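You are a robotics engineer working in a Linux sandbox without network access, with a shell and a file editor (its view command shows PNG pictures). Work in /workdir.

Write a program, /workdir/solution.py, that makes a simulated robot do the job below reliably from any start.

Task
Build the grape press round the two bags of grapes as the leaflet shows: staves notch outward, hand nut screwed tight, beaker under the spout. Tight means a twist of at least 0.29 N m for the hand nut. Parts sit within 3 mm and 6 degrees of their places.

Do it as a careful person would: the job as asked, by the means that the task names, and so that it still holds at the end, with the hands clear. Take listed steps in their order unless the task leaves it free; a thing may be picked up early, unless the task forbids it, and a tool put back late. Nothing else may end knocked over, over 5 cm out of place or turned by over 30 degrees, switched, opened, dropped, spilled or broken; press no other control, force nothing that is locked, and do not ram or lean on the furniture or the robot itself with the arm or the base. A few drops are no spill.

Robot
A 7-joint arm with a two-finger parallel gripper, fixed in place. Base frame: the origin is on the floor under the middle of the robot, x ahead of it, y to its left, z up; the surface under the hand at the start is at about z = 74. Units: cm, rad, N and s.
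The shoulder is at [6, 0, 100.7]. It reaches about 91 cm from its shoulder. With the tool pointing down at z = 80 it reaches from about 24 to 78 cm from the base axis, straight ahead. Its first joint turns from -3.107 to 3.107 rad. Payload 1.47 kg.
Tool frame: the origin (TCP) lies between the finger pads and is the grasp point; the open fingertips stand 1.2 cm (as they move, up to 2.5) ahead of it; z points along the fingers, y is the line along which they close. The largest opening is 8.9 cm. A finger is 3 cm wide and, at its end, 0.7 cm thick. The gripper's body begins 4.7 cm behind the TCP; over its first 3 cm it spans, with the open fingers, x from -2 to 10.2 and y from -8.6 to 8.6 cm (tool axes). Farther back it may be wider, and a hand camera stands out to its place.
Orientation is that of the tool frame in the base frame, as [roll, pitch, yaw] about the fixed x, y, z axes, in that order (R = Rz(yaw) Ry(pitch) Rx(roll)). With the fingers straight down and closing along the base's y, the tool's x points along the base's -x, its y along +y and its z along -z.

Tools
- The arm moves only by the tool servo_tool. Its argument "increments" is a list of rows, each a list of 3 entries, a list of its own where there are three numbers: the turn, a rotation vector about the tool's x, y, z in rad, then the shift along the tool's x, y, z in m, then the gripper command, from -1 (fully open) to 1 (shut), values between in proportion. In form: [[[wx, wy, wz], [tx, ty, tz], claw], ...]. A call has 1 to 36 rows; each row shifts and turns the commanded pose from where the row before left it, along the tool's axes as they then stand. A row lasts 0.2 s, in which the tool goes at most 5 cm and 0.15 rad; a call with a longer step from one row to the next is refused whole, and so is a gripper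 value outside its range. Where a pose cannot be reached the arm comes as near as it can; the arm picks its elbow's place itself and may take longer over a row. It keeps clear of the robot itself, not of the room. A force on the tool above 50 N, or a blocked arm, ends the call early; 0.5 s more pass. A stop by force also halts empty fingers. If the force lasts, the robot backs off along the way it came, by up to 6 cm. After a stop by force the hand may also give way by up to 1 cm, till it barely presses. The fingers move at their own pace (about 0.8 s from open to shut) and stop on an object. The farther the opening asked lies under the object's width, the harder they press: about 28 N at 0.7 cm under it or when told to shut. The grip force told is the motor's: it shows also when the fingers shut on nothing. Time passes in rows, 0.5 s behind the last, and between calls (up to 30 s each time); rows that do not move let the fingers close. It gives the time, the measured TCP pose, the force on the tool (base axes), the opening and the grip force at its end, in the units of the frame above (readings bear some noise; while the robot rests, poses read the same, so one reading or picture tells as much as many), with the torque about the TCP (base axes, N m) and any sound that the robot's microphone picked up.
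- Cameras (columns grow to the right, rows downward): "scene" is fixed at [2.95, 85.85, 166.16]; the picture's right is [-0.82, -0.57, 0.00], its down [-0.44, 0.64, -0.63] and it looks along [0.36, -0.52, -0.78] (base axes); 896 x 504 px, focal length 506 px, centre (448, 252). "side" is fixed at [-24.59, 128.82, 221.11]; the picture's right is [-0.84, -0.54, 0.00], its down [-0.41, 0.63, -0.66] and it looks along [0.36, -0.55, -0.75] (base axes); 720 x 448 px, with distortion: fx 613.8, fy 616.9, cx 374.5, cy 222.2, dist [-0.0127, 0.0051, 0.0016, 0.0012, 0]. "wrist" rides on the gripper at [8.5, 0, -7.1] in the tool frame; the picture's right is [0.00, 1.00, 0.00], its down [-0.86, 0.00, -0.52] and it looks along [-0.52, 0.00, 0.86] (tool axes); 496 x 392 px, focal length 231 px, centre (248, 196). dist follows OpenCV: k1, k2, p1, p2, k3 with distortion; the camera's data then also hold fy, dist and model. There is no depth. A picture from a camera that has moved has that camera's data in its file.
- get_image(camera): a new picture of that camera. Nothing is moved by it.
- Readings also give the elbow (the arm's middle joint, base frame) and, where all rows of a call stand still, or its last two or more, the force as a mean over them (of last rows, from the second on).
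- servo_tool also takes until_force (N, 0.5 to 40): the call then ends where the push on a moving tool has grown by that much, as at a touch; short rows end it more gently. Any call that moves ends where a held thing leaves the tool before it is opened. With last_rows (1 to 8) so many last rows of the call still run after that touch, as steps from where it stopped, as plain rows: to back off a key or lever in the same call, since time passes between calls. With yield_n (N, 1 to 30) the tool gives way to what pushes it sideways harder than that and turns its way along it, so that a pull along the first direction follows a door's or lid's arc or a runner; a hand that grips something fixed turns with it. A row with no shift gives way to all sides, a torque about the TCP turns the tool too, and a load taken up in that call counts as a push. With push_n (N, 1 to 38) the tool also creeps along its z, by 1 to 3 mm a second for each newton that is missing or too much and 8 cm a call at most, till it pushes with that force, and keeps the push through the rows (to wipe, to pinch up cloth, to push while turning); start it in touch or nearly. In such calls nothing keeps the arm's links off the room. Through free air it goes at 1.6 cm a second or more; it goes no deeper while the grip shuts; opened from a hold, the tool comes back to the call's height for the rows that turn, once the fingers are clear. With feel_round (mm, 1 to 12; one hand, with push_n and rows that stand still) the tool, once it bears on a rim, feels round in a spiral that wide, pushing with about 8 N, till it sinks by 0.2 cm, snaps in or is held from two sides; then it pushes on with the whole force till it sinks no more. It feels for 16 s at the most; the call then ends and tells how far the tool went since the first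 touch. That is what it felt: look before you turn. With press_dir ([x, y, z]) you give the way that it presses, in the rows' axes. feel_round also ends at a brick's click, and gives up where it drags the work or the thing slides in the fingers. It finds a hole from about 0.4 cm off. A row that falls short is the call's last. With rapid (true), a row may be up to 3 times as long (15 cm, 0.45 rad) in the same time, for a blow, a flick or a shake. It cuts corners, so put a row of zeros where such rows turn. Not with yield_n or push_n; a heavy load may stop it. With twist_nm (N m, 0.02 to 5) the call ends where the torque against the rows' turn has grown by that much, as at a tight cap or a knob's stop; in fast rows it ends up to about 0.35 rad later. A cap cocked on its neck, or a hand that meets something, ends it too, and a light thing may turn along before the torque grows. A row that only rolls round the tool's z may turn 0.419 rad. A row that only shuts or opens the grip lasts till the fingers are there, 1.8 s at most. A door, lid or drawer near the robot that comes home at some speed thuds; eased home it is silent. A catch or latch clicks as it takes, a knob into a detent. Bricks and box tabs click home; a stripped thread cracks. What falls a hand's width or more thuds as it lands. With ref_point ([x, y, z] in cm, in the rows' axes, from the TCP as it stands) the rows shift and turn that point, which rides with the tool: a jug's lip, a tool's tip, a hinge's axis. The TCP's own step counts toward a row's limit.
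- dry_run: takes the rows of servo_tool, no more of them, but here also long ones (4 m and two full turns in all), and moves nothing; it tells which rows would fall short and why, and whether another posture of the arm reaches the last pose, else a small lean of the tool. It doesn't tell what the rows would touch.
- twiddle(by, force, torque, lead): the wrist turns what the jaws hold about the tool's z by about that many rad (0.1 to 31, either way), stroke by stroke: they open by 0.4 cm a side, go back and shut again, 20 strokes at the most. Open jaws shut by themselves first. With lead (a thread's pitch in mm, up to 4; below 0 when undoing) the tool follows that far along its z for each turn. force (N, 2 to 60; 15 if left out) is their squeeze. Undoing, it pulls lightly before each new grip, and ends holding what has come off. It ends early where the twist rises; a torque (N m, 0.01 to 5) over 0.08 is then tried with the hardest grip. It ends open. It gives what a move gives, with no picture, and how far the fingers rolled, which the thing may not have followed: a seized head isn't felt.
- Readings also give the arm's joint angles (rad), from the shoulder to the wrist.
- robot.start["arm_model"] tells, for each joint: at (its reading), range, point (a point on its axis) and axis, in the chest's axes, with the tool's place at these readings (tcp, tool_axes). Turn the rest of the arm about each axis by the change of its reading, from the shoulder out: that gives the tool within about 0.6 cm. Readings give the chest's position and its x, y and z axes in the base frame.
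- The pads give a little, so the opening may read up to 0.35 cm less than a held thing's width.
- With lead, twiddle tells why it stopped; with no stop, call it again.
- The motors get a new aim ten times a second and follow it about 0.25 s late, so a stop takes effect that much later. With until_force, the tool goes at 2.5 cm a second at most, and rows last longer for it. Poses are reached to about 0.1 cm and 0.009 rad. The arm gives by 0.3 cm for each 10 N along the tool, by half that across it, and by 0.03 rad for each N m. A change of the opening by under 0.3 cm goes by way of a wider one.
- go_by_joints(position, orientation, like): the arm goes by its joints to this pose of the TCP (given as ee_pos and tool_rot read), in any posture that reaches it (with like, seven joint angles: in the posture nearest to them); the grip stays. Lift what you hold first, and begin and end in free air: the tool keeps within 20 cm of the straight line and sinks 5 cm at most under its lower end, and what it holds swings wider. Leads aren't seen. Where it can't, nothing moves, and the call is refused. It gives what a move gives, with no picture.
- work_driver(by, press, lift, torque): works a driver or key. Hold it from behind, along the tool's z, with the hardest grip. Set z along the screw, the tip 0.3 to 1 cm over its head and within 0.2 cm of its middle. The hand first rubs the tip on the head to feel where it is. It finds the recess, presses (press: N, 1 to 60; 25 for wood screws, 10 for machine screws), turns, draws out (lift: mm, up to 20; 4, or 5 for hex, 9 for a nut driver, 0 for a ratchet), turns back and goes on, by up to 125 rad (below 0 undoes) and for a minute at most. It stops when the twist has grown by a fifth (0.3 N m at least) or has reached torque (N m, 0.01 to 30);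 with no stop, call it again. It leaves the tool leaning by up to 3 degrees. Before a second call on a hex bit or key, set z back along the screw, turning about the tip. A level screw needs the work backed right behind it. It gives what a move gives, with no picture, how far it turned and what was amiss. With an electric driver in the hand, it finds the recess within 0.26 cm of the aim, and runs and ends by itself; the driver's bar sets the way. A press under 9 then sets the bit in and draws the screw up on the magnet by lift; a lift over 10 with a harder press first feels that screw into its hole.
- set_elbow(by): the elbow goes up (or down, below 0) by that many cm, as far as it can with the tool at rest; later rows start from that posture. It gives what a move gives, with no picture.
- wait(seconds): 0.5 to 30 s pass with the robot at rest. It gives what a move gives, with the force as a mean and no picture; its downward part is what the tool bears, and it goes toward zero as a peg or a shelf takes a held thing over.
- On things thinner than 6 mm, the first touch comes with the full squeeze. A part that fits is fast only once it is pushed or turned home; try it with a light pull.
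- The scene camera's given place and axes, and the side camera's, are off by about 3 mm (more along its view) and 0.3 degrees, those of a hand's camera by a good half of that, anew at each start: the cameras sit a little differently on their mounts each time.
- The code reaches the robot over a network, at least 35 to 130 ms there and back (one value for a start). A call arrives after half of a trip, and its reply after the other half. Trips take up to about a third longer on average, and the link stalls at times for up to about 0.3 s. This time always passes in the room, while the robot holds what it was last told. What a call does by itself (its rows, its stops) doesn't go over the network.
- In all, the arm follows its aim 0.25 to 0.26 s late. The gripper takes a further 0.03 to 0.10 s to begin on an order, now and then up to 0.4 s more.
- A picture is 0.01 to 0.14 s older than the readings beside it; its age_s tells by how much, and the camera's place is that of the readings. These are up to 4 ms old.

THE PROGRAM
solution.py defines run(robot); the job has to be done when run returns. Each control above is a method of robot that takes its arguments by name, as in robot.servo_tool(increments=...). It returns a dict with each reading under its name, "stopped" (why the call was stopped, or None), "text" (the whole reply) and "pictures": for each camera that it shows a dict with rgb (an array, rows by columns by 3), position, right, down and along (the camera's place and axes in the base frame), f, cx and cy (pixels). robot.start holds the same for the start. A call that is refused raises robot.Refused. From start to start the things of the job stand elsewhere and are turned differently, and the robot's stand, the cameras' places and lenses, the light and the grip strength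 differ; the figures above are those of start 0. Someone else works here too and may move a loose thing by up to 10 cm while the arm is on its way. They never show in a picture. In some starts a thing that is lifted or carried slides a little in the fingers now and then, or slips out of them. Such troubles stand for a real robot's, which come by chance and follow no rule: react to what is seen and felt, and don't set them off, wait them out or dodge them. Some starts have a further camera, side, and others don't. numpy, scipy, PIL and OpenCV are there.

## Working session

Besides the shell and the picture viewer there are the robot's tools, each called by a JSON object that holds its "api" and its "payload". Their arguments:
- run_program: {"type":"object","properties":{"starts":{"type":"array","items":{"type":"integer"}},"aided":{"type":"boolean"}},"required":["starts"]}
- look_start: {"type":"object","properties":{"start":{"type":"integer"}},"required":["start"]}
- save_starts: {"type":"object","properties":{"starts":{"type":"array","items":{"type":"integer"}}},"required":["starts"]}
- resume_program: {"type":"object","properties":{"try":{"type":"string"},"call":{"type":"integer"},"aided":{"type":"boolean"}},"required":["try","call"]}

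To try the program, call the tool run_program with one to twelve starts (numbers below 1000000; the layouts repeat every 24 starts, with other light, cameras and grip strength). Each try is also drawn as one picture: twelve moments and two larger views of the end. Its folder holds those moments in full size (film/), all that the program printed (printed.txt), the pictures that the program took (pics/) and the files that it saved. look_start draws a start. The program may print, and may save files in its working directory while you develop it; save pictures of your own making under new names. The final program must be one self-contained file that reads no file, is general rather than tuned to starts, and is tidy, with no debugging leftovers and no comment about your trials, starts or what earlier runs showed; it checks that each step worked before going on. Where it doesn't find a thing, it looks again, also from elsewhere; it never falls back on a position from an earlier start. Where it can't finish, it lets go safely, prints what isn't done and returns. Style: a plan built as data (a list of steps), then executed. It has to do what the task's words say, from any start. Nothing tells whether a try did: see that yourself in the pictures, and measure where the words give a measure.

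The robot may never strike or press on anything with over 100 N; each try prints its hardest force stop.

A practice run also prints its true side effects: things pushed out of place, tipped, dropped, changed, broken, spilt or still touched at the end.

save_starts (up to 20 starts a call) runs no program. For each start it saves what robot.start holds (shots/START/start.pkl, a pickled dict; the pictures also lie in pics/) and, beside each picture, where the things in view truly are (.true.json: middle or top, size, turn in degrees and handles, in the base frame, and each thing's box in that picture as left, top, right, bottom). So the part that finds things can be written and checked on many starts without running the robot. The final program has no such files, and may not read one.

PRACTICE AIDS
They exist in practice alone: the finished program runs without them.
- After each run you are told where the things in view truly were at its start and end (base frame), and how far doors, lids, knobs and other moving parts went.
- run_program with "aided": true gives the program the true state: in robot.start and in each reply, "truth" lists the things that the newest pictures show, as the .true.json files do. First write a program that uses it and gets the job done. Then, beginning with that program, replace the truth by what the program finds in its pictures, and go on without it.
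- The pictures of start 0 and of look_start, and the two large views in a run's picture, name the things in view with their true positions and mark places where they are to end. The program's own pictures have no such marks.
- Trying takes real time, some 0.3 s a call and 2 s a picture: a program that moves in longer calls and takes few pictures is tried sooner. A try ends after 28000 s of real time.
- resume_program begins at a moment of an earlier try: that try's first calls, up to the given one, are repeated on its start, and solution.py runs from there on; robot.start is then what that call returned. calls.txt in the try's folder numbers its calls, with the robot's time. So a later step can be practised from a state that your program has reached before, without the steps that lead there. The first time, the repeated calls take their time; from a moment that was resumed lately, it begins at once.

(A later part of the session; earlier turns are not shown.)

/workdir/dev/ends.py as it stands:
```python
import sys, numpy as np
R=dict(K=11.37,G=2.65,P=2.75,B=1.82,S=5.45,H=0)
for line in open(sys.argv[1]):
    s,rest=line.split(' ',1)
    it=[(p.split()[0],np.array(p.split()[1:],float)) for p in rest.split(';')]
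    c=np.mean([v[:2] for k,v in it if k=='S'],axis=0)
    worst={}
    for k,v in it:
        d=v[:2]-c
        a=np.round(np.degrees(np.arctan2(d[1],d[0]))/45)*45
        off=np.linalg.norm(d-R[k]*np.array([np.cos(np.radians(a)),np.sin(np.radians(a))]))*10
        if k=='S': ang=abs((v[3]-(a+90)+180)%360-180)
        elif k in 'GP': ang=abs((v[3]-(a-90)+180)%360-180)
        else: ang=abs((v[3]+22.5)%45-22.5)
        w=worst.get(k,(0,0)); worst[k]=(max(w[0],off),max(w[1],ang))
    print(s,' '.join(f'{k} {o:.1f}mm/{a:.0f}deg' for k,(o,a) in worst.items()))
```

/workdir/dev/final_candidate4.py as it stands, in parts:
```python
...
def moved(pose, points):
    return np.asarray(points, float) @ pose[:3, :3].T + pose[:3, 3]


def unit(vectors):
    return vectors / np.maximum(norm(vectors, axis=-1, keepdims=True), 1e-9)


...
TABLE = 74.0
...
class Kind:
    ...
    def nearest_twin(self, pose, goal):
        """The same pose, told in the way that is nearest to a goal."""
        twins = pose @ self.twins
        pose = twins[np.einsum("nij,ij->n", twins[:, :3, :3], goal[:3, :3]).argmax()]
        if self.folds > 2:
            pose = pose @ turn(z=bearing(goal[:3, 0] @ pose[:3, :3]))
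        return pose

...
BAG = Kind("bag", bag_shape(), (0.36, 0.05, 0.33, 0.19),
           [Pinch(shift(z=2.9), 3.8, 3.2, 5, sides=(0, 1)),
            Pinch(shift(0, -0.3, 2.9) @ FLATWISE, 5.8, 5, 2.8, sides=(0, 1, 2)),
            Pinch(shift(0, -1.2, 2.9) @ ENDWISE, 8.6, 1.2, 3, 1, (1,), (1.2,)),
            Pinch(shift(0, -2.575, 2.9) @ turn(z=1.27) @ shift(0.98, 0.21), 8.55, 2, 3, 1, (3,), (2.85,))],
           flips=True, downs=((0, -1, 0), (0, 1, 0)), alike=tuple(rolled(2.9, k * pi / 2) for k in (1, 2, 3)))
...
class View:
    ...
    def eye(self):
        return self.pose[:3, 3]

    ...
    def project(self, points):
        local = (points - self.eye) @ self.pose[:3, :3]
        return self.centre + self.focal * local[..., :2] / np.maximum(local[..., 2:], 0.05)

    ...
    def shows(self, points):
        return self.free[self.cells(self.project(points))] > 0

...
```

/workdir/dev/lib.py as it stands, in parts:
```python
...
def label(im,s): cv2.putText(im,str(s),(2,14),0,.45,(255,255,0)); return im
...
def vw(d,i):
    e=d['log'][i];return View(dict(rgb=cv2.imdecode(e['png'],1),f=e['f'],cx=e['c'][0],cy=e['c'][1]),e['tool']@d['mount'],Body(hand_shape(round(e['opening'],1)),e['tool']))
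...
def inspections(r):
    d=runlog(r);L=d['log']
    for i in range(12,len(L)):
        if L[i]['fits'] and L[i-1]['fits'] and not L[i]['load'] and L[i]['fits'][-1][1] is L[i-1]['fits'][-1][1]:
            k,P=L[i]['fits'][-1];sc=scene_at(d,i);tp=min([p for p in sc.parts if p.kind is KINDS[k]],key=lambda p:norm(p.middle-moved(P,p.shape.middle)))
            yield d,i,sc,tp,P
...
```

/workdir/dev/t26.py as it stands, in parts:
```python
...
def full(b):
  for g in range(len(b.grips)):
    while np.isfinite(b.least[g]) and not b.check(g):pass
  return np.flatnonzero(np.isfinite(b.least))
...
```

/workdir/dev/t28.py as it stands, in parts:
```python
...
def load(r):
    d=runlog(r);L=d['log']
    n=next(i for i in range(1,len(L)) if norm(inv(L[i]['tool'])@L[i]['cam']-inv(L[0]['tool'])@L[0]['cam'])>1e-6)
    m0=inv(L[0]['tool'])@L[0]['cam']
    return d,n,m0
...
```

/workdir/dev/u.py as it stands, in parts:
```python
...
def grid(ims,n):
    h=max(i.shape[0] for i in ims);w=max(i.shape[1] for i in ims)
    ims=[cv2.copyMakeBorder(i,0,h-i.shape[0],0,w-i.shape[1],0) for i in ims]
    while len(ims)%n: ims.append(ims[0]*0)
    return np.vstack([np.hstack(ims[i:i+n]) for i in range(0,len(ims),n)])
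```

```bash
cd /workdir/dev; cat > ends041.txt <<'E'
192 K 46.5 21.4 77.5 0; G 49.3 32.8 84.1 -92; P 43.8 32.8 88.3 90; B 46.6 34.7 90.7 180; G 43.8 32.7 84.1 91; P 49.4 32.9 88.3 -91; B 46.5 31.1 90.7 0; S 42.6 36.7 85.8 -135; S 50.3 36.7 85.8 135; S 50.3 29.0 85.8 45; S 42.7 29.0 85.8 -45; S 46.5 38.3 85.8 -180; S 52.0 32.8 85.8 90; S 46.5 27.4 85.8 0; S 41.0 32.8 85.8 -90; H 46.5 32.8 89.2 90
193 K 48.0 -17.8 77.5 0; G 57.9 -11.7 84.1 -136; P 58.1 -11.7 88.3 -135; B 54.8 -11.1 90.7 135; G 54.2 -7.7 84.1 46; P 54.2 -7.7 88.3 45; B 57.4 -8.5 90.7 135; S 56.1 -4.3 85.8 180; S 61.5 -9.7 85.8 90; S 56.0 -15.1 85.8 0; S 50.6 -9.7 85.8 -90; S 59.9 -5.8 85.8 135; S 59.9 -13.5 85.8 45; S 52.2 -13.5 85.8 -45; S 52.2 -5.8 85.8 -135; H 56.1 -9.7 89.2 45
194 K 42.6 37.4 77.5 0; G 36.3 47.4 84.1 -46; P 36.5 47.5 88.3 -45; B 35.8 44.3 90.7 45; G 32.5 43.6 84.1 136; P 32.5 43.6 88.3 135; B 33.1 46.8 90.7 45; S 29.0 45.5 85.8 -90; S 34.4 50.9 85.8 -180; S 39.9 45.4 85.8 90; S 34.4 40.0 85.8 0; S 30.6 49.3 85.8 -135; S 38.3 49.3 85.8 135; S 38.3 41.6 85.8 45; S 30.6 41.6 85.8 -45; H 34.4 45.5 89.2 135
198 K 41.0 -32.0 77.5 0; G 47.1 -21.9 84.1 46; P 51.0 -25.7 88.3 -136; B 47.8 -25.0 90.7 -45; G 51.0 -25.8 84.1 -136; P 47.1 -21.9 88.3 44; B 50.3 -22.4 90.7 -45; S 49.0 -18.4 85.8 180; S 54.5 -23.9 85.8 90; S 49.0 -29.3 85.8 0; S 43.5 -23.8 85.8 -90; S 52.9 -20.0 85.8 135; S 52.8 -27.7 85.8 45; S 45.2 -27.7 85.8 -45; S 45.1 -20.0 85.8 -135; H 49.0 -23.8 89.2 45
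201 K 44.4 -21.2 77.5 0; G 54.5 -15.2 84.1 -138; P 54.6 -15.3 88.3 -135; B 53.9 -11.9 90.7 -45; G 50.5 -11.4 84.1 47; P 50.7 -11.3 88.3 45; B 51.2 -14.5 90.7 135; S 52.5 -7.8 85.8 -180; S 58.0 -13.3 85.8 90; S 52.6 -18.7 85.8 0; S 47.1 -13.2 85.8 -90; S 56.4 -9.4 85.8 135; S 56.4 -17.1 85.8 45; S 48.7 -17.1 85.8 -45; S 48.7 -9.4 85.8 -135; H 52.6 -13.2 89.2 45
203 K 42.5 37.4 77.5 0; G 36.4 47.4 84.1 -43; P 32.5 43.6 88.3 135; B 35.7 44.3 90.7 45; G 32.7 43.6 84.1 135; P 36.4 47.4 88.3 -45; B 33.0 46.7 90.7 -135; S 29.0 45.4 85.8 -90; S 34.5 50.9 85.8 -180; S 39.9 45.5 85.8 90; S 34.5 40.0 85.8 0; S 30.6 49.3 85.8 -135; S 38.3 49.3 85.8 135; S 38.3 41.6 85.8 45; S 30.6 41.6 85.8 -45; H 34.4 45.5 89.2 135
204 K 46.5 11.4 77.5 0; G 49.2 22.9 84.1 -88; P 49.3 22.8 88.3 -90; B 46.6 21.2 90.7 -180; G 43.8 22.8 84.1 89; P 43.8 22.8 88.3 90; B 46.5 24.7 90.7 0; S 42.6 26.7 85.8 -135; S 50.3 26.7 85.8 135; S 50.4 19.0 85.8 45; S 42.6 18.9 85.8 -45; S 46.5 28.3 85.8 180; S 51.9 22.8 85.8 90; S 46.5 17.4 85.8 0; S 41.0 22.8 85.8 -90; H 46.4 22.8 89.2 -90
205 K 51.5 11.4 77.5 0; G 54.2 22.8 84.1 -90; P 54.3 22.8 88.3 -90; B 51.5 24.7 90.7 -180; G 48.9 22.6 84.1 91; P 48.8 22.9 88.3 90; B 51.5 21.2 90.7 179; S 47.6 26.7 85.8 -135; S 55.4 26.7 85.8 135; S 55.4 18.9 85.8 45; S 47.7 19.0 85.8 -45; S 51.5 28.3 85.8 180; S 57.0 22.8 85.8 90; S 51.5 17.4 85.8 0; S 46.1 22.8 85.8 -90; H 51.6 22.8 89.2 -90
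208 K 46.6 26.4 77.5 0; G 49.2 37.9 84.1 -91; P 43.8 37.8 88.3 90; B 46.4 39.6 90.7 -180; G 43.8 37.8 84.1 91; P 49.2 37.9 88.3 -90; B 46.4 36.1 90.7 -180; S 42.6 41.7 85.8 -135; S 50.3 41.7 85.8 135; S 50.3 34.0 85.8 45; S 42.6 34.0 85.8 -45; S 46.5 43.3 85.8 -180; S 51.9 37.8 85.8 90; S 46.5 32.4 85.8 0; S 41.0 37.8 85.8 -90; H 46.5 37.9 89.2 -90
209 K 56.5 6.4 77.5 0; G 59.3 17.8 84.1 -92; P 53.8 17.9 88.3 90; B 56.5 19.7 90.7 180; G 53.9 18.0 84.1 90; P 59.5 17.8 88.3 -90; B 56.6 16.1 90.7 -180; S 52.6 21.7 85.8 -135; S 60.4 21.7 85.8 135; S 60.4 13.9 85.8 45; S 52.7 14.0 85.8 -45; S 56.5 23.3 85.8 180; S 62.0 17.9 85.8 90; S 56.5 12.4 85.8 0; S 51.0 17.8 85.8 -90; H 56.5 17.8 89.2 -90
211 K 56.6 16.5 77.5 0; G 59.2 27.8 84.1 -92; P 59.4 27.8 88.3 -90; B 56.5 26.1 90.7 -180; G 53.9 27.9 84.1 91; P 53.8 27.8 88.3 89; B 56.5 29.8 90.7 0; S 52.6 31.7 85.8 -135; S 60.3 31.7 85.8 135; S 60.3 24.0 85.8 45; S 52.7 24.0 85.8 -45; S 56.5 33.3 85.8 -180; S 62.0 27.8 85.8 90; S 56.5 22.4 85.8 0; S 51.1 27.8 85.8 -90; H 56.5 27.9 89.2 90
214 K 44.4 -28.4 77.5 0; G 54.5 -22.2 84.1 -132; P 54.5 -22.3 88.3 -135; B 51.3 -21.5 90.7 135; G 50.7 -18.4 84.1 44; P 50.7 -18.4 88.3 45; B 53.9 -19.0 90.7 135; S 52.6 -14.8 85.8 180; S 58.0 -20.3 85.8 90; S 48.7 -24.2 85.8 -45; S 48.7 -16.5 85.8 -135; S 56.4 -16.5 85.8 135; S 56.4 -24.2 85.8 45; S 52.6 -25.8 85.8 0; S 47.1 -20.3 85.8 -90; H 52.5 -20.3 89.2 -135
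E
echo "(204, 211: one bag's reported turn entered +180, as it is on its other end)"; python ends.py ends041.txt; python - <<'E'
from lib import *
ims=[]
for d in sorted(glob.glob('/workdir/runs/041_start*')):
    f=sorted(glob.glob(d+'/pics/*_wrist.png'),key=lambda f:int(f.split('/')[-1].split('_')[0]))[-1]
    ims.append(label(cv2.resize(cv2.imread(f)[90:350,110:390],None,fx=1.5,fy=1.5,interpolation=cv2.INTER_CUBIC),d[-3:]))
cv2.imwrite('/workdir/v/a.png',grid(ims,4))
E
cat src/bb_kinds.py
```

```text
(204, 211: one bag's reported turn entered +180, as it is on its other end)
192 K 0.7mm/0deg G 1.7mm/2deg P 1.7mm/1deg B 1.2mm/0deg S 0.7mm/0deg H 0.4mm/0deg
193 K 0.9mm/0deg G 1.5mm/1deg P 1.3mm/0deg B 1.4mm/0deg S 0.9mm/0deg H 0.6mm/0deg
194 K 1.2mm/0deg G 0.8mm/1deg P 1.6mm/0deg B 1.6mm/0deg S 0.5mm/0deg H 0.6mm/0deg
198 K 1.2mm/0deg G 1.5mm/1deg P 1.1mm/1deg B 1.6mm/0deg S 0.7mm/0deg H 0.5mm/0deg
201 K 1.4mm/0deg G 1.8mm/3deg P 1.5mm/0deg B 0.9mm/0deg S 0.5mm/0deg H 0.7mm/0deg
203 K 0.1mm/0deg G 1.1mm/2deg P 1.0mm/0deg B 1.8mm/0deg S 0.5mm/0deg H 0.8mm/0deg
204 K 0.6mm/0deg G 1.1mm/2deg P 0.8mm/0deg B 2.3mm/0deg S 0.8mm/0deg H 0.8mm/0deg
205 K 0.6mm/0deg G 2.3mm/1deg P 0.8mm/0deg B 2.0mm/1deg S 0.7mm/0deg H 0.8mm/0deg
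208 K 1.5mm/0deg G 1.1mm/1deg P 1.0mm/0deg B 1.0mm/0deg S 0.4mm/0deg H 0.7mm/0deg
209 K 0.7mm/0deg G 1.7mm/2deg P 2.4mm/0deg B 1.2mm/0deg S 0.9mm/0deg H 0.4mm/0deg
211 K 1.1mm/0deg G 0.8mm/2deg P 1.5mm/1deg B 1.4mm/0deg S 0.6mm/0deg H 0.6mm/0deg
214 K 1.3mm/0deg G 0.6mm/3deg P 0.8mm/0deg B 1.1mm/0deg S 0.8mm/0deg H 0.7mm/0deg


# ---------------------------------------------------------------- the kinds of parts

@dataclass
class Pinch:
    """Two opposite faces for the pads. The frame lies between them; they span its x and z.

    The fingers may come from its `sides`, counted in quarter turns from its z to its x, to some `depths`.
    """
    frame: np.ndarray
    width: float
    length: float
    height: float
    cost: float = 0.0
    sides: tuple = (0, 1, 2, 3)
    depths: tuple = (1.2, 1.8, 2.5, 3.2)


@dataclass(eq=False)
class Kind:
    """A kind of part. It looks the same after 1 / `folds` of a turn and, if `flips`, upside down.

    `hue` gives the middle and the spread of its colour, `downs` the ways it may lie once fallen
    and `alike` the moves after which it looks nearly the same.
    """
    name: str
    shape: Shape
    hue: tuple
    pinches: list
    folds: int = 1
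    flips: bool = False
    downs: tuple = ()
    alike: tuple = ()

    @cached_property
    def twins(self):
        sides = [np.eye(4), rolled(self.shape.middle[2], y=pi)][:1 + self.flips]
        return np.array([side @ turn(z=2 * pi * k / self.folds) for side in sides for k in range(self.folds)])

    def nearest_twin(self, pose, goal):
        """The same pose, told in the way that is nearest to a goal."""
        twins = pose @ self.twins
        pose = twins[np.einsum("nij,ij->n", twins[:, :3, :3], goal[:3, :3]).argmax()]
        if self.folds > 2:
            pose = pose @ turn(z=bearing(goal[:3, 0] @ pose[:3, :3]))
        return pose

    def resting(self, down):
        """The pose in which a direction of the part points down and it lies on the origin."""
        pose = np.eye(4)
        pose[:3, :3] = Rotation.align_vectors([[0, 0, -1]], [unit(np.array(down, float))])[0].as_matrix()
        return shift(*-moved(pose, self.shape.middle)[:2], -Body(self.shape, pose).lowest) @ pose

    @cached_property
    def rests(self):
        return [self.resting(down) for down in ((0, 0, -1), *self.downs)]

    @cached_property
    def tipped(self):
        """The ways to rest, level or leaning a little to some side."""
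        tips = [np.eye(4)] + [turn(*axis, 0) for axis in circle(0.35, 6)]
        return [self.resting(-(tip @ rest)[2, :3]) for rest in self.rests for tip in tips]

    @cached_property
    def tilts(self):
        """Poses on the ground with, all in all, every direction of the part downward."""
        downs = [(0, 0, -1)]
        for sight in SIGHTS:
            if np.max(self.twins[:, :3, :3] @ sight @ np.transpose(downs)) < 0.97:
                downs.append(sight)
        return [self.resting(down) for down in downs]

    @cached_property
    def slants(self):
        """The tilts, with the part's middle at the origin."""
        return [shift(*-moved(pose, self.shape.middle)) @ pose for pose in self.tilts]

    def nearest_down(self, pose):
        """The direction of the part that would point down if it came to rest from a pose."""
        downs = np.vstack([-(rest @ self.twins)[:, 2, :3] for rest in self.rests])
        return downs[np.argmin(downs @ pose[2, :3])]

    @cached_property
    def grips(self):
        """The ways to hold it: tool poses in its frame, with their widths and costs."""
        rows = [row for pinch in self.pinches for quarter in pinch.sides for row in self.grips_of(pinch, quarter)]
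        return [np.array(column) for column in zip(*rows)]

    def grips_of(self, pinch, quarter):
        """The grips on a pinch from one of its four sides. A large patch near the weight is cheap."""
        frame = pinch.frame @ turn(y=quarter * pi / 2)
        wide, top = np.roll([pinch.length / 2, pinch.height / 2], quarter)
        steps = np.linspace(-0.95, 0.95, 20)
        face = np.array([(x * wide, 0, z * top) for x in steps for z in steps])
        points = moved(inv(frame), self.shape.frame)
        ledges = points[(np.abs(points[:, 1]) > pinch.width / 2 + 0.1) & (points[:, 2] < 0.01 - top), 2]
        bottom = ledges.max(initial=points[:, 2].min())
        weight = moved(inv(frame), self.shape.core.mean(axis=0))
        floors = {max(top - depth, bottom + min(0.1 * (top - bottom) + 0.08, 0.25)) for depth in pinch.depths}
        for floor, offset, lean in product(floors, np.linspace(-1, 1, 19) * (wide + 1.2), np.arange(-4, 5) * pi / 12):
            height = floor + 1.5 * abs(np.sin(lean))
            tips = shift(offset - np.tan(lean) * (top - height) / 2, 0, height) @ turn(y=lean) @ DOWN
            x, _, z = moved(inv(tips), face).T
            touched = (np.abs(x) < 1.5) & (z < 0) & (z > -3.6)
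            area = touched.mean() * 4 * wide * top
            if area > min(0.35, 1.2 * wide * top):
                patch = face[touched]
                lever = abs(patch[:, 0].mean() - weight[0]) / norm(patch.std(axis=0))
                cost = pinch.cost + 1.5 / area + 0.1 * lever + 0.4 * abs(x[touched].mean())
                for side in (0, pi):
                    yield frame @ tips @ shift(z=-fingertip(pinch.width - 0.3)) @ turn(z=side), pinch.width, cost


GREY, WOOD = (0.1, -0.08, 0.2, 0.2), (0.38, -0.53, 0.22, 0.25)
ENDWISE, FLATWISE = turn(z=pi / 2), turn(x=pi / 2)
BEAKER = Kind("beaker", Shape([np.vstack([drum(2.52, 0), drum(2.61, 4.6)])], outline(drum(2.32, 4.6))),
              (0.13, -0.12, 0.25, 0.28),
              [Pinch(shift(z=2.3), 5.2, 1, 4.6, sides=(0, 1, 2)), Pinch(shift(z=2.3) @ FLATWISE, 4.6, 3, 5, 4, (0,))],
              24, downs=((1, 0, 0), (0, 0, 1)), alike=(rolled(2.3, pi),))
BAG = Kind("bag", bag_shape(), (0.36, 0.05, 0.33, 0.19),
           [Pinch(shift(z=2.9), 3.8, 3.2, 5, sides=(0, 1)),
            Pinch(shift(0, -0.3, 2.9) @ FLATWISE, 5.8, 5, 2.8, sides=(0, 1, 2)),
            Pinch(shift(0, -1.2, 2.9) @ ENDWISE, 8.6, 1.2, 3, 1, (1,), (1.2,)),
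            Pinch(shift(0, -2.575, 2.9) @ turn(z=1.27) @ shift(0.98, 0.21), 8.55, 2, 3, 1, (3,), (2.85,))],
           flips=True, downs=((0, -1, 0), (0, 1, 0)), alike=tuple(rolled(2.9, k * pi / 2) for k in (1, 2, 3)))
STAVE = Kind("stave", stave_shape(), WOOD,
             [Pinch(shift(z=3.6), 0.9, 3.4, 7.2, sides=(0,)), Pinch(shift(0, 0.15, 8.15), 0.6, 3.4, 1.5, 2, (0, 1, 3)),
              Pinch(shift(z=4.6) @ ENDWISE, 3.4, 0.9, 9.2, 2), Pinch(shift(z=3.6), 0.9, 3.4, 7.2, 3, (1, 2, 3))],
             downs=((0, 1, 0), (0, -1, 0), (1, 0, 0), (-1, 0, 0)),
             alike=(turn(z=pi), *(rolled(z, *spin) for z in (3.6, 4.6) for spin in pi * np.eye(2))))
HOOP = Kind("hoop", hoop_shape(), GREY,
            [Pinch(shift(7.2, 0, 0.8), 1.12, 2.4, 1.6, sides=(0, 1)),
             *(Pinch(turn(z=k * pi / 4) @ shift(0, 5.86, 0.8), 0.28, 3, 1.6, sides=(0,)) for k in (-1, 0, 1)),
             *(Pinch(turn(z=k * pi / 4) @ shift(0, -5, 0.8) @ FLATWISE, 1.6, 1, 2, 5, (0,)) for k in (-1, 0, 1)),
             Pinch(shift(7.2, 0, 0.8) @ FLATWISE, 1.6, 2.4, 1.12, 4, (1,))], 2, True)
PLATE = Kind("half plate", Shape([level(segment(4.85, 0.66, 12) - [0, 2.6], 0, 1.2),
                                  box(-3.08, 3.08, -0.6, 0.6, 1.2, 2.6)]), WOOD,
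             [Pinch(shift(z=1.9), 1.2, 6.16, 1.4, sides=(0, 1, 3)),
              Pinch(shift(z=1.9) @ ENDWISE, 6.16, 1.2, 1.4, sides=(0, 1, 3)),
              Pinch(shift(0, 0.155, 0.6), 4.19, 3, 1.2, 1.5), Pinch(shift(z=1.3) @ FLATWISE, 2.6, 6.16, 1.2, 3),
              Pinch(shift(0, -1.27, 0.6) @ FLATWISE, 1.2, 7, 1.34, 3, (0,)),
              Pinch(shift(0, 1.4, 0.6) @ FLATWISE, 1.2, 3, 1.6, 3, (2,))],
             downs=((0, -1, 0), (0, 1.4, 1.65), (0, -1.4, 1.34), (0, 0, 1)))
BLOCK = Kind("block", Shape([box(-3.9, 3.9, -1, 1, 0, 2.2)]), (0.2, -0.39, 0.2, 0.22),
             [Pinch(shift(z=1.1), 2, 7.8, 2.2, sides=(0, 1)), Pinch(shift(z=1.1) @ ENDWISE, 7.8, 2, 2.2, sides=(0, 1)),
              Pinch(shift(z=1.1) @ FLATWISE, 2.2, 7.8, 2, sides=(0, 1))],
             2, True, ((0, 1, 0), (1, 0, 0)), (rolled(1.1, pi / 2),))
DISC = Kind("disc", ring_shape(2.78, 0.68, 1.2), GREY,
            [Pinch(shift(z=0.6), 5.56, 1, 1.2, sides=(0, 1)), Pinch(shift(z=0.6) @ FLATWISE, 1.2, 1, 5.5, 3, (0,))],
            24, True, ((1, 0, 0),))
WASHER = Kind("washer", ring_shape(1.5, 0.67, 0.6), (0.3, -0.9, 0.27, 0.42),
              [Pinch(shift(z=0.3), 3, 1, 0.6, sides=(0, 1)), Pinch(shift(z=0.3) @ FLATWISE, 0.6, 1, 3, 3, (0,))],
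              24, True)
NUT = Kind("hand nut", nut_shape(), (1.25, -0.14, 0.7, 0.3),
           [*(Pinch(shift(z=1.8) @ turn(z=k * pi / 12), 5.4, 1.5, 1.4, sides=(0, 1, 2)) for k in range(4)),
            Pinch(shift(z=1.3) @ FLATWISE, 2.6, 1, 2.6, 3, (0,))],
           6, downs=((0, 0, 1), (0, 0.6, -0.8), (0.6, 0, -0.8), (1, 0, 0), (0, 1, 0)),
           alike=(rolled(1.3, pi), rolled(1.8, pi)))
```

View /workdir/v/a.png

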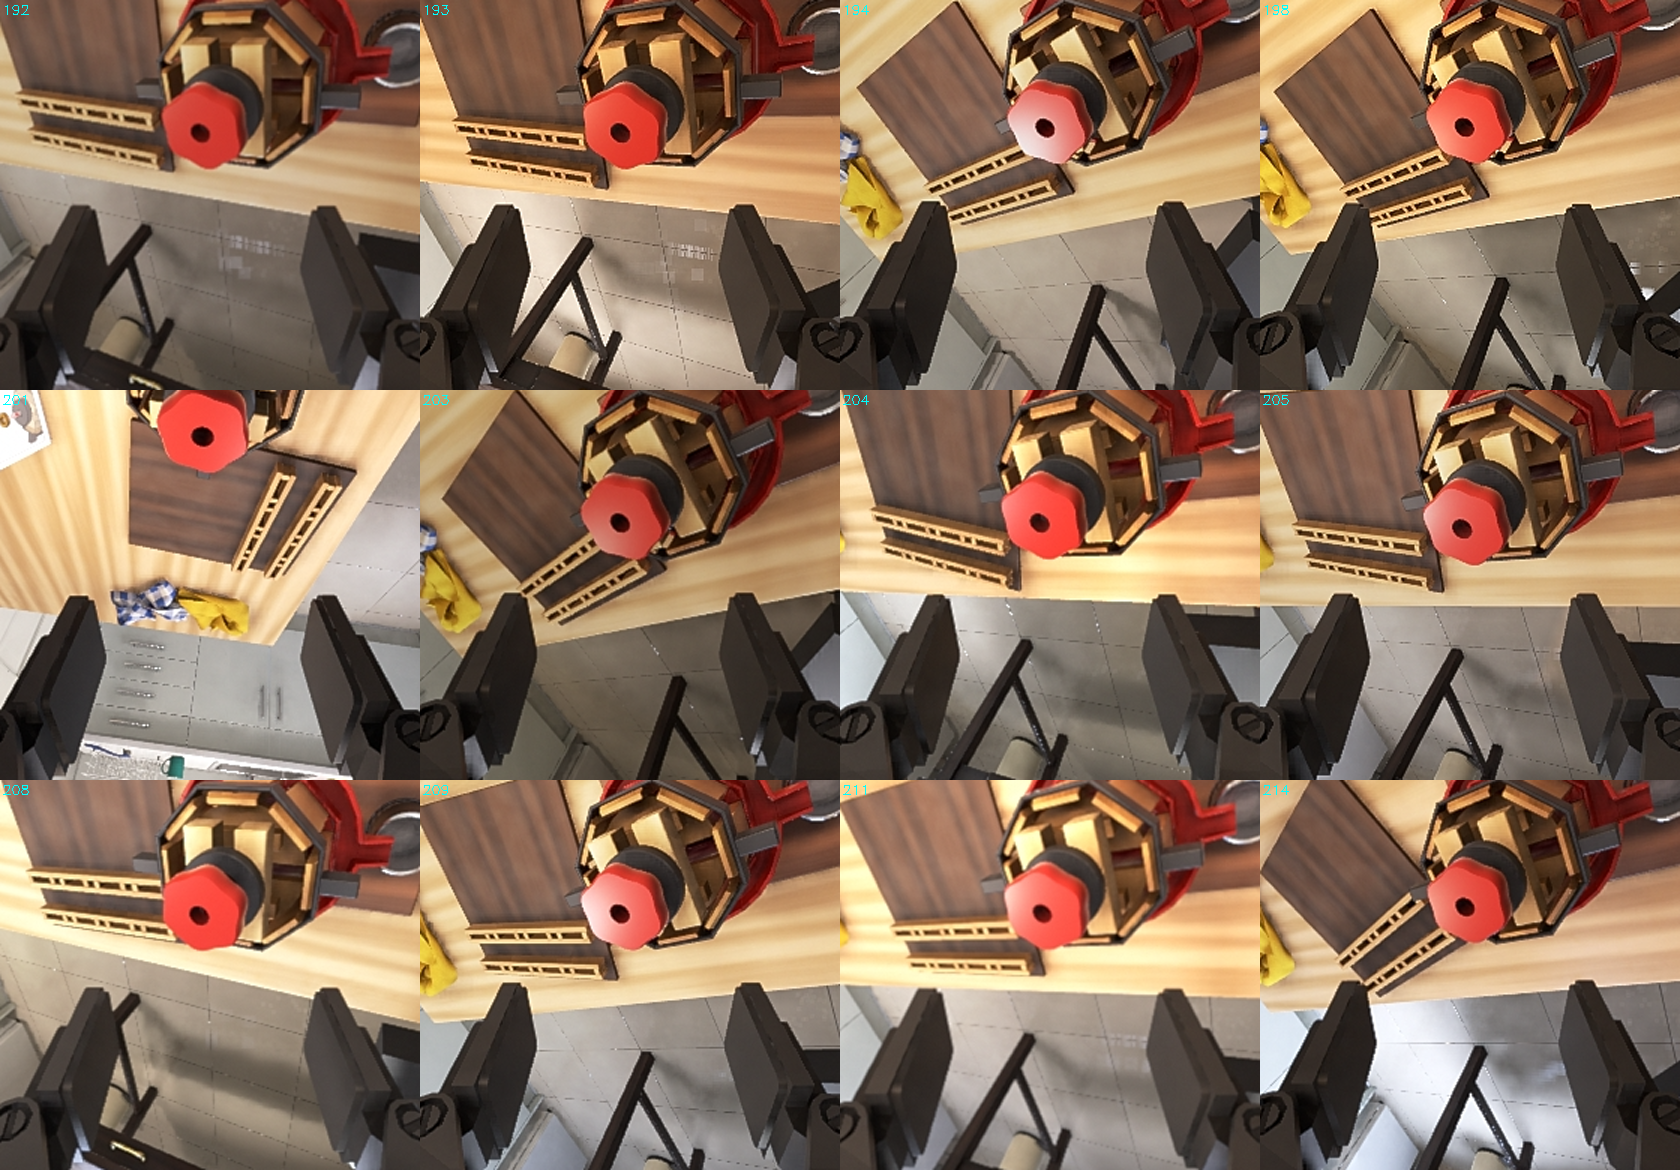

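```bash
cd /workdir/dev; grep -n "def bag_shape" -A8 src/b_models.py; grep -n "def segment" -A8 src/*.py; sed -n '/^class Shape/,/^class Body/p' src/a_geom.py; sed -n '/^class View/,/^def match_edges/p' src/c_vision.py; ls ../runs/*/log.pkl | wc -l;  ls ../runs/*/log.pkl | tail -30 | tr '\n' ' '
```

```text
60:def bag_shape():
61-    plan = segment(4.48, 0.67, 10) - [0, 2.575]
62-    return Shape([np.vstack([level(0.9 * plan - [0, 0.03], 0, 5.8), level(plan, 0.43, 5.37)])], rounded=True)
63-
64-
65-def stave_shape():
66-    """A stave, upright, with its notch toward -y."""
67-    tenon = np.vstack([box(-1.7, 1.7, -0.15, 0.45, 7.2, 8.75), level(rectangle(-1.7, 1.7, 0.11, 0.45), 9.2)])
68-    seams = [edge for side in (-1, 1)
src/a_geom.py:89:def segment(radius, cut, count):
src/a_geom.py-90-    """The part of a circle beyond the line y = cut."""
src/a_geom.py-91-    first = np.arcsin(cut / radius)
src/a_geom.py-92-    angles = np.linspace(first, pi - first, count + 1)
src/a_geom.py-93-    return radius * np.c_[np.cos(angles), np.sin(angles)]
src/a_geom.py-94-
src/a_geom.py-95-
src/a_geom.py-96-def level(outline, *heights):
src/a_geom.py-97-    """The corners of an outline at each of some heights."""
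class Shape:
    """A union of convex solids, with sample points along the edges that a camera may see.

    The edges are those of `solids` and the `lines`; `bulk` only takes up room.
    A `rounded` shape shows nothing but its outline.
    """

    def __init__(self, solids=(), lines=(), bulk=(), step=0.4, rounded=False):
        self.solids = [*solids, *bulk]
        self.corners = np.vstack(self.solids)
        self.radius = norm(self.corners, axis=1).max()
        self.low, self.high = self.corners.min(axis=0), self.corners.max(axis=0)
        self.middle = (self.low + self.high) / 2
        planes = [faces_of(solid) for solid in self.solids]
        self.planes = np.vstack(planes).astype(np.float32)
        self.starts = np.cumsum([0] + [len(p) for p in planes[:-1]])
        edges = along_edges([edge for solid in solids for edge in edges_of(solid)], step)
        points, _, left, right = edges
        filled = [self.distance(points + 0.03 * way) < -1e-3 for way in (left - right, right - left, left + right)]
        seam = (filled[0] | filled[1]) & ~filled[2]
        self.points, self.spans, self.left, self.right = np.hstack([along_edges(lines, step), edges[:, ~seam]])
        bend = np.sum(self.left * self.right, axis=1)
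        self.sharp = ((bend < 0.6) & (not rounded)) | (bend > 0.99999)

    @cached_property
    def frame(self):
        """Points on all corners and edges: where two shapes meet, one's frame is in the other."""
        edges = [edge for solid in self.solids for edge in edges_of(solid)]
        return np.vstack([self.corners, along_edges(edges, 0.8)[0]])

    @cached_property
    def core(self):
        """Points spread evenly through the inside."""
        points = np.random.default_rng(0).uniform(self.low, self.high, (6000, 3))
        depth = -self.distance(points)
        return points[depth > min(0.25, 0.4 * np.median(depth[depth > 0]))]

    def over_planes(self, points):
        return np.float32(points) @ self.planes[:, :3].T + self.planes[:, 3]

    def distance(self, points):
        """About how far points lie outside the shape; below zero inside it."""
        return np.maximum.reduceat(self.over_planes(points), self.starts, axis=1).min(axis=1)

    def hides(self, points, eye, margin):
        """Which points the shape, grown by a margin, hides from the eye."""
        here, there = self.over_planes(points) - margin, self.over_planes(eye) - margin
        with np.errstate(divide="ignore", invalid="ignore"):
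            crossing = here / (here - there)
        enter = np.where(here > 0, np.where(there > 0, 2, crossing), 0)
        leave = np.where((here <= 0) & (there > 0), crossing, 1)
        return (np.maximum.reduceat(enter, self.starts, axis=1)
                < np.minimum.reduceat(leave, self.starts, axis=1)).any(axis=1)

    def seen_from(self, eye):
        """The numbers of the edge points that show from the eye."""
        sight = eye - self.points
        left, right = np.sum(sight * self.left, axis=1) > 0, np.sum(sight * self.right, axis=1) > 0
        chosen = np.flatnonzero((left != right) | (self.sharp & left))
        return chosen[~self.hides(self.points[chosen], eye, -0.02)]


@dataclass(eq=False)
class Body:
class View:
    """A picture with its camera. `hand` is the gripper as it stands in that picture.

    `free` marks the pixels that count. The `slopes` along x and y are kept in whole 128ths.
    """

    def __init__(self, picture, pose, hand=None):
        self.rgb, self.pose, self.hand = picture["rgb"], pose, hand
        self.focal = picture["f"]
        self.centre = np.array([picture["cx"], picture["cy"]]) - 0.5
        self.size = np.array(self.rgb.shape[1::-1])
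        tone = 24 * np.sqrt(self.smooth() + 16)
        self.slopes = [np.int16(cv2.Scharr(tone, cv2.CV_32F, *axis, scale=128 / 32)) for axis in ((1, 0), (0, 1))]
        self.free = np.zeros(self.rgb.shape[:2], np.uint8)
        self.free[3:-3, 3:-3] = 1
        self.edge_maps = {}
        if hand:
            covered = self.cover(hand)
            self.free[cv2.dilate(covered, np.ones((7, 7), np.uint8)) > 0] = 0

    @property
    def eye(self):
        return self.pose[:3, 3]

    def smooth(self):
        return cv2.GaussianBlur(np.float32(self.rgb), (0, 0), 0.6)

    def project(self, points):
        local = (points - self.eye) @ self.pose[:3, :3]
        return self.centre + self.focal * local[..., :2] / np.maximum(local[..., 2:], 0.05)

    def on_plane(self, pixels, height):
        """Where the rays of some pixels meet a level plane."""
        pixels = np.atleast_2d(pixels)
        rays = np.c_[(pixels - self.centre) / self.focal, np.ones(len(pixels))] @ self.pose[:3, :3].T
        return self.eye + rays * (height - self.eye[2]) / np.minimum(rays[:, 2:], -0.01)

    def cells(self, pixels):
        """Row and column of pixels, kept inside the picture."""
        whole = np.clip(pixels + 0.5, 0, self.size - 1).astype(np.int32)
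        return whole[..., 1], whole[..., 0]

    def shows(self, points):
        return self.free[self.cells(self.project(points))] > 0

    def cover(self, body):
        """The mask of the pixels that a body covers."""
        mask = np.zeros(self.rgb.shape[:2], np.uint8)
        for solid in body.shape.solids:
            corners = moved(body.pose, solid)
            if ((corners - self.eye) @ self.pose[:3, 2]).min() > 1:
                cv2.fillConvexPoly(mask, cv2.convexHull(np.int32(np.round(self.project(corners)))), 1)
        return mask

    def unexplained(self, bodies):
        """The same view with the edges of some bodies blanked out, and all of the leaflet."""
        view = copy(self)
        view.ridges, view.free = self.ridges, self.free.copy()
        for body in bodies:
            shape = body.shape
            chosen = self.visible(shape, body.pose, bodies)
            ends = [self.project(moved(body.pose, (shape.points + side * shape.spans)[chosen])) for side in (-0.5, 0.5)]
            cv2.polylines(view.free, list(np.int32(np.round(np.stack(ends, axis=1)))), False, 0, 2)
            if shape is LEAFLET:
                view.free[self.cover(body) > sum(self.cover(other) for other in bodies if other is not body)] = 0
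        return view

    def visible(self, shape, pose, others=()):
        """The numbers of a shape's edge points that this view should show."""
        chosen = shape.seen_from(moved(inv(pose), self.eye))
        chosen = chosen[self.shows(moved(pose, shape.points[chosen]))]
        sight = unit(pose[:3, 3] - self.eye)
        for other in others:
            aside = norm(np.cross(sight, other.pose[:3, 3] - self.eye))
            if aside < shape.radius + other.shape.radius:
                back = inv(other.pose)
                points = moved(back @ pose, shape.points[chosen])
                chosen = chosen[~other.shape.hides(points, moved(back, self.eye), -0.08)]
        return chosen

    @cached_property
    def hues(self):
        """The logarithms of red and blue over green."""
        colours = self.smooth() + 8
        return np.float16(np.log(colours[..., ::2] / colours[..., 1:2]))

    @cached_property
    def ridges(self):
        """For each of eight slants, how distinct (0 to 1) an edge of that slant is at each pixel."""
        layers = []
        for slant in np.arange(8) * pi / 8:
            nx, ny = np.float32([-np.sin(slant), np.cos(slant)]) / 128
            slope = self.slopes[0] * nx + self.slopes[1] * ny
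            layers.append(np.sqrt(cv2.transform(slope * slope, np.ones((1, 3)))))
        ridges = []
        for k, across in enumerate(layers):
            step = 2.5 * np.array([-np.sin(k * pi / 8), np.cos(k * pi / 8)])
            sides = [cv2.warpAffine(across, np.c_[np.eye(2), side * step], tuple(self.size)) for side in (-1, 1)]
            rise = np.maximum(across - np.maximum((sides[0] + sides[1]) / 2, 2 * layers[k - 4]), 0)
            ridges.append(np.uint8(255 * rise ** 2 / (rise ** 2 + 5.0 ** 2)) * self.free)
        return np.array(ridges)

    def edge_map(self, blur):
        """The ridges, spread over some pixels."""
        if blur not in self.edge_maps:
            layers = []
            for layer in self.ridges:
                best = layer
                for k in range(1, blur + 1):
                    layer = cv2.dilate(layer, cv2.getStructuringElement(k % 2, (3, 3)))
                    best = np.maximum(best, cv2.convertScaleAbs(layer, alpha=1 - (k / (blur + 0.7)) ** 2))
                layers.append(best)
            self.edge_maps[blur] = np.array(layers)
        return self.edge_maps[blur]

    def find_edges(self, points, spans, reach):
        """Seeks an edge within `reach` pixels across each stretch of a model's edge.

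        Gives where it is, its normal, how distinct it is (0 to 1) and the stretch's length.
        """
        pixels = self.project(points)
        along = self.project(points + spans / 2) - self.project(points - spans / 2)
        normals = unit(along) @ [[0, 1], [-1, 0]]
        offsets = np.arange(-reach - 2.5, reach + 2.6, 0.5)
        grid = np.float32(pixels[:, None] + offsets[:, None] * normals[:, None])
        sx, sy = (cv2.remap(slope, grid, None, cv2.INTER_CUBIC) for slope in self.slopes)
        nx, ny = np.float32(normals.T[:, :, None, None]) / 128
        across, askew = norm(sx * nx + sy * ny, axis=2), norm(sx * ny - sy * nx, axis=2)
        peak, before, after = across[:, 5:-5], across[:, 4:-6], across[:, 6:-4]
        rise = peak - np.maximum(np.minimum(across[:, :-10], across[:, 10:]), 1.5 * askew[:, 5:-5])
        rise = np.maximum(rise, 0) * ((peak >= before) & (peak > after))
        quality = rise ** 2 / (rise ** 2 + 4.0 ** 2)
        merit = rise / (rise + 12) * np.exp(-0.5 * (offsets[5:-5] / (0.8 * reach)) ** 2)
        best = np.arange(len(points)), merit.argmax(axis=1)
        bend = np.maximum(2 * peak[best] - before[best] - after[best], 1e-6)
        offset = offsets[5:-5][best[1]] + np.clip(0.25 * (after[best] - before[best]) / bend, -0.25, 0.25)
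        return pixels + offset[:, None] * normals, normals, quality[best], norm(along, axis=1)

    def misfit(self, points, found, normals):
        """How far points lie from their edges in pixels, and its slope as each point moves."""
        local = (points - self.eye) @ self.pose[:3, :3]
        depth = np.maximum(local[:, 2:], 0.05)
        slope = np.c_[normals, -np.sum(normals * local[:, :2] / depth, axis=1)] * self.focal / depth
        return np.sum((self.project(points) - found) * normals, axis=1), slope @ self.pose[:3, :3].T


def slopes_in(frame, points, slope):
    """The slopes of a misfit as its points are shifted and turned along a frame's axes."""
    local = slope @ frame[:3, :3]
    return np.c_[local, np.cross(moved(inv(frame), points), local)]


def match_edges(view, shape, pose, chosen, reach):
96
../runs/028_start26/log.pkl ../runs/028_start29/log.pkl ../runs/029_start78/log.pkl ../runs/029_start79/log.pkl ../runs/029_start80/log.pkl ../runs/029_start81/log.pkl ../runs/029_start82/log.pkl ../runs/029_start83/log.pkl ../runs/029_start94/log.pkl ../runs/029_start99/log.pkl ../runs/033_start112/log.pkl ../runs/033_start113/log.pkl ../runs/033_start114/log.pkl ../runs/033_start115/log.pkl ../runs/033_start116/log.pkl ../runs/033_start117/log.pkl ../runs/033_start118/log.pkl ../runs/033_start119/log.pkl ../runs/033_start120/log.pkl ../runs/033_start121/log.pkl ../runs/033_start122/log.pkl ../runs/033_start123/log.pkl ../runs/036_start148/log.pkl ../runs/036_start149/log.pkl ../runs/036_start150/log.pkl ../runs/036_start151/log.pkl ../runs/036_start152/log.pkl ../runs/036_start155/log.pkl ../runs/036_start165/log.pkl ../runs/036_start169/log.pkl 
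```

```bash
cd /workdir/dev; cat > t46.py <<'E'
# collect bag inspections from debug logs
from lib import *
out=[]
for f in sorted(glob.glob('/workdir/runs/*/log.pkl')):
    r=f.split('/')[-2]
    if int(r[:3])<22: continue
    try:
        for d,i,sc,tp,P in inspections(r):
            if tp.kind is BAG:
                out.append(dict(r=r,i=i,P=P,press=d['press'],fix=d['fix'],mount=d['mount'],log=[d['log'][i-1],d['log'][i]],others=[(p.kind.name,p.pose) for p in sc.parts if p is not tp]))
    except Exception as e: print(r,repr(e))
pickle.dump(out,open('/tmp/bags.pkl','wb'));print(len(out))
E
export OMP_NUM_THREADS=1 OPENBLAS_NUM_THREADS=1; python t46.py; cat > t47.py <<'E'
from lib import *
B=pickle.load(open('/tmp/bags.pkl','rb'))
def faces(st):
    x=np.arange(-4.4,4.4,st)
    top=np.stack([*np.meshgrid(x,np.arange(1.9,-1.9,-st))],-1);top=np.dstack([top,np.full(top.shape[:2],5.8)])
    z=np.arange(5.8,0,-st);X,Z=np.meshgrid(x,z);flat=np.dstack([X,np.full(X.shape,-1.9),Z])
    A=X/4.4*1.4;rnd=np.dstack([4.45*np.sin(A),4.45*np.cos(A)-2.575,Z])
    return [(top,np.broadcast_to([0,0,1.],top.shape)),(flat,np.broadcast_to([0,-1.,0],flat.shape)),(rnd,np.dstack([np.sin(A),np.cos(A),0*A]))]
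ims=[];seen={}
for b in B:
    if not b['r'].startswith('033'): continue
    P=BAG.nearest_twin(b['P'],np.eye(4))
    if P[2,3]>TABLE+5 or P[2,2]<.9: continue
    V=[vw(b,k) for k in (0,1)];col=[]
    for pts,nr in faces(.05):
        W=moved(P,pts.reshape(-1,3));N=nr.reshape(-1,3)@P[:3,:3].T;acc=0;ws=1e-6
        for v in V:
            w=np.maximum((unit(v.eye-W)*N).sum(1)-.15,0)**2*v.shows(W)
            c=cv2.remap(v.rgb,np.float32(v.project(W)).reshape(*pts.shape[:2],2),None,cv2.INTER_CUBIC).reshape(-1,3);acc=acc+c*w[:,None];ws=ws+w
        col.append(np.uint8(acc/ws[:,None]).reshape(pts.shape)[:,:,::-1])
    ims.append(label(np.vstack(col).copy(),b['r'][-3:]+' %d'%b['i']))
cv2.imwrite('/workdir/v/a.png',grid(ims[:24],8))
E
python t47.py
```

```text
288
```

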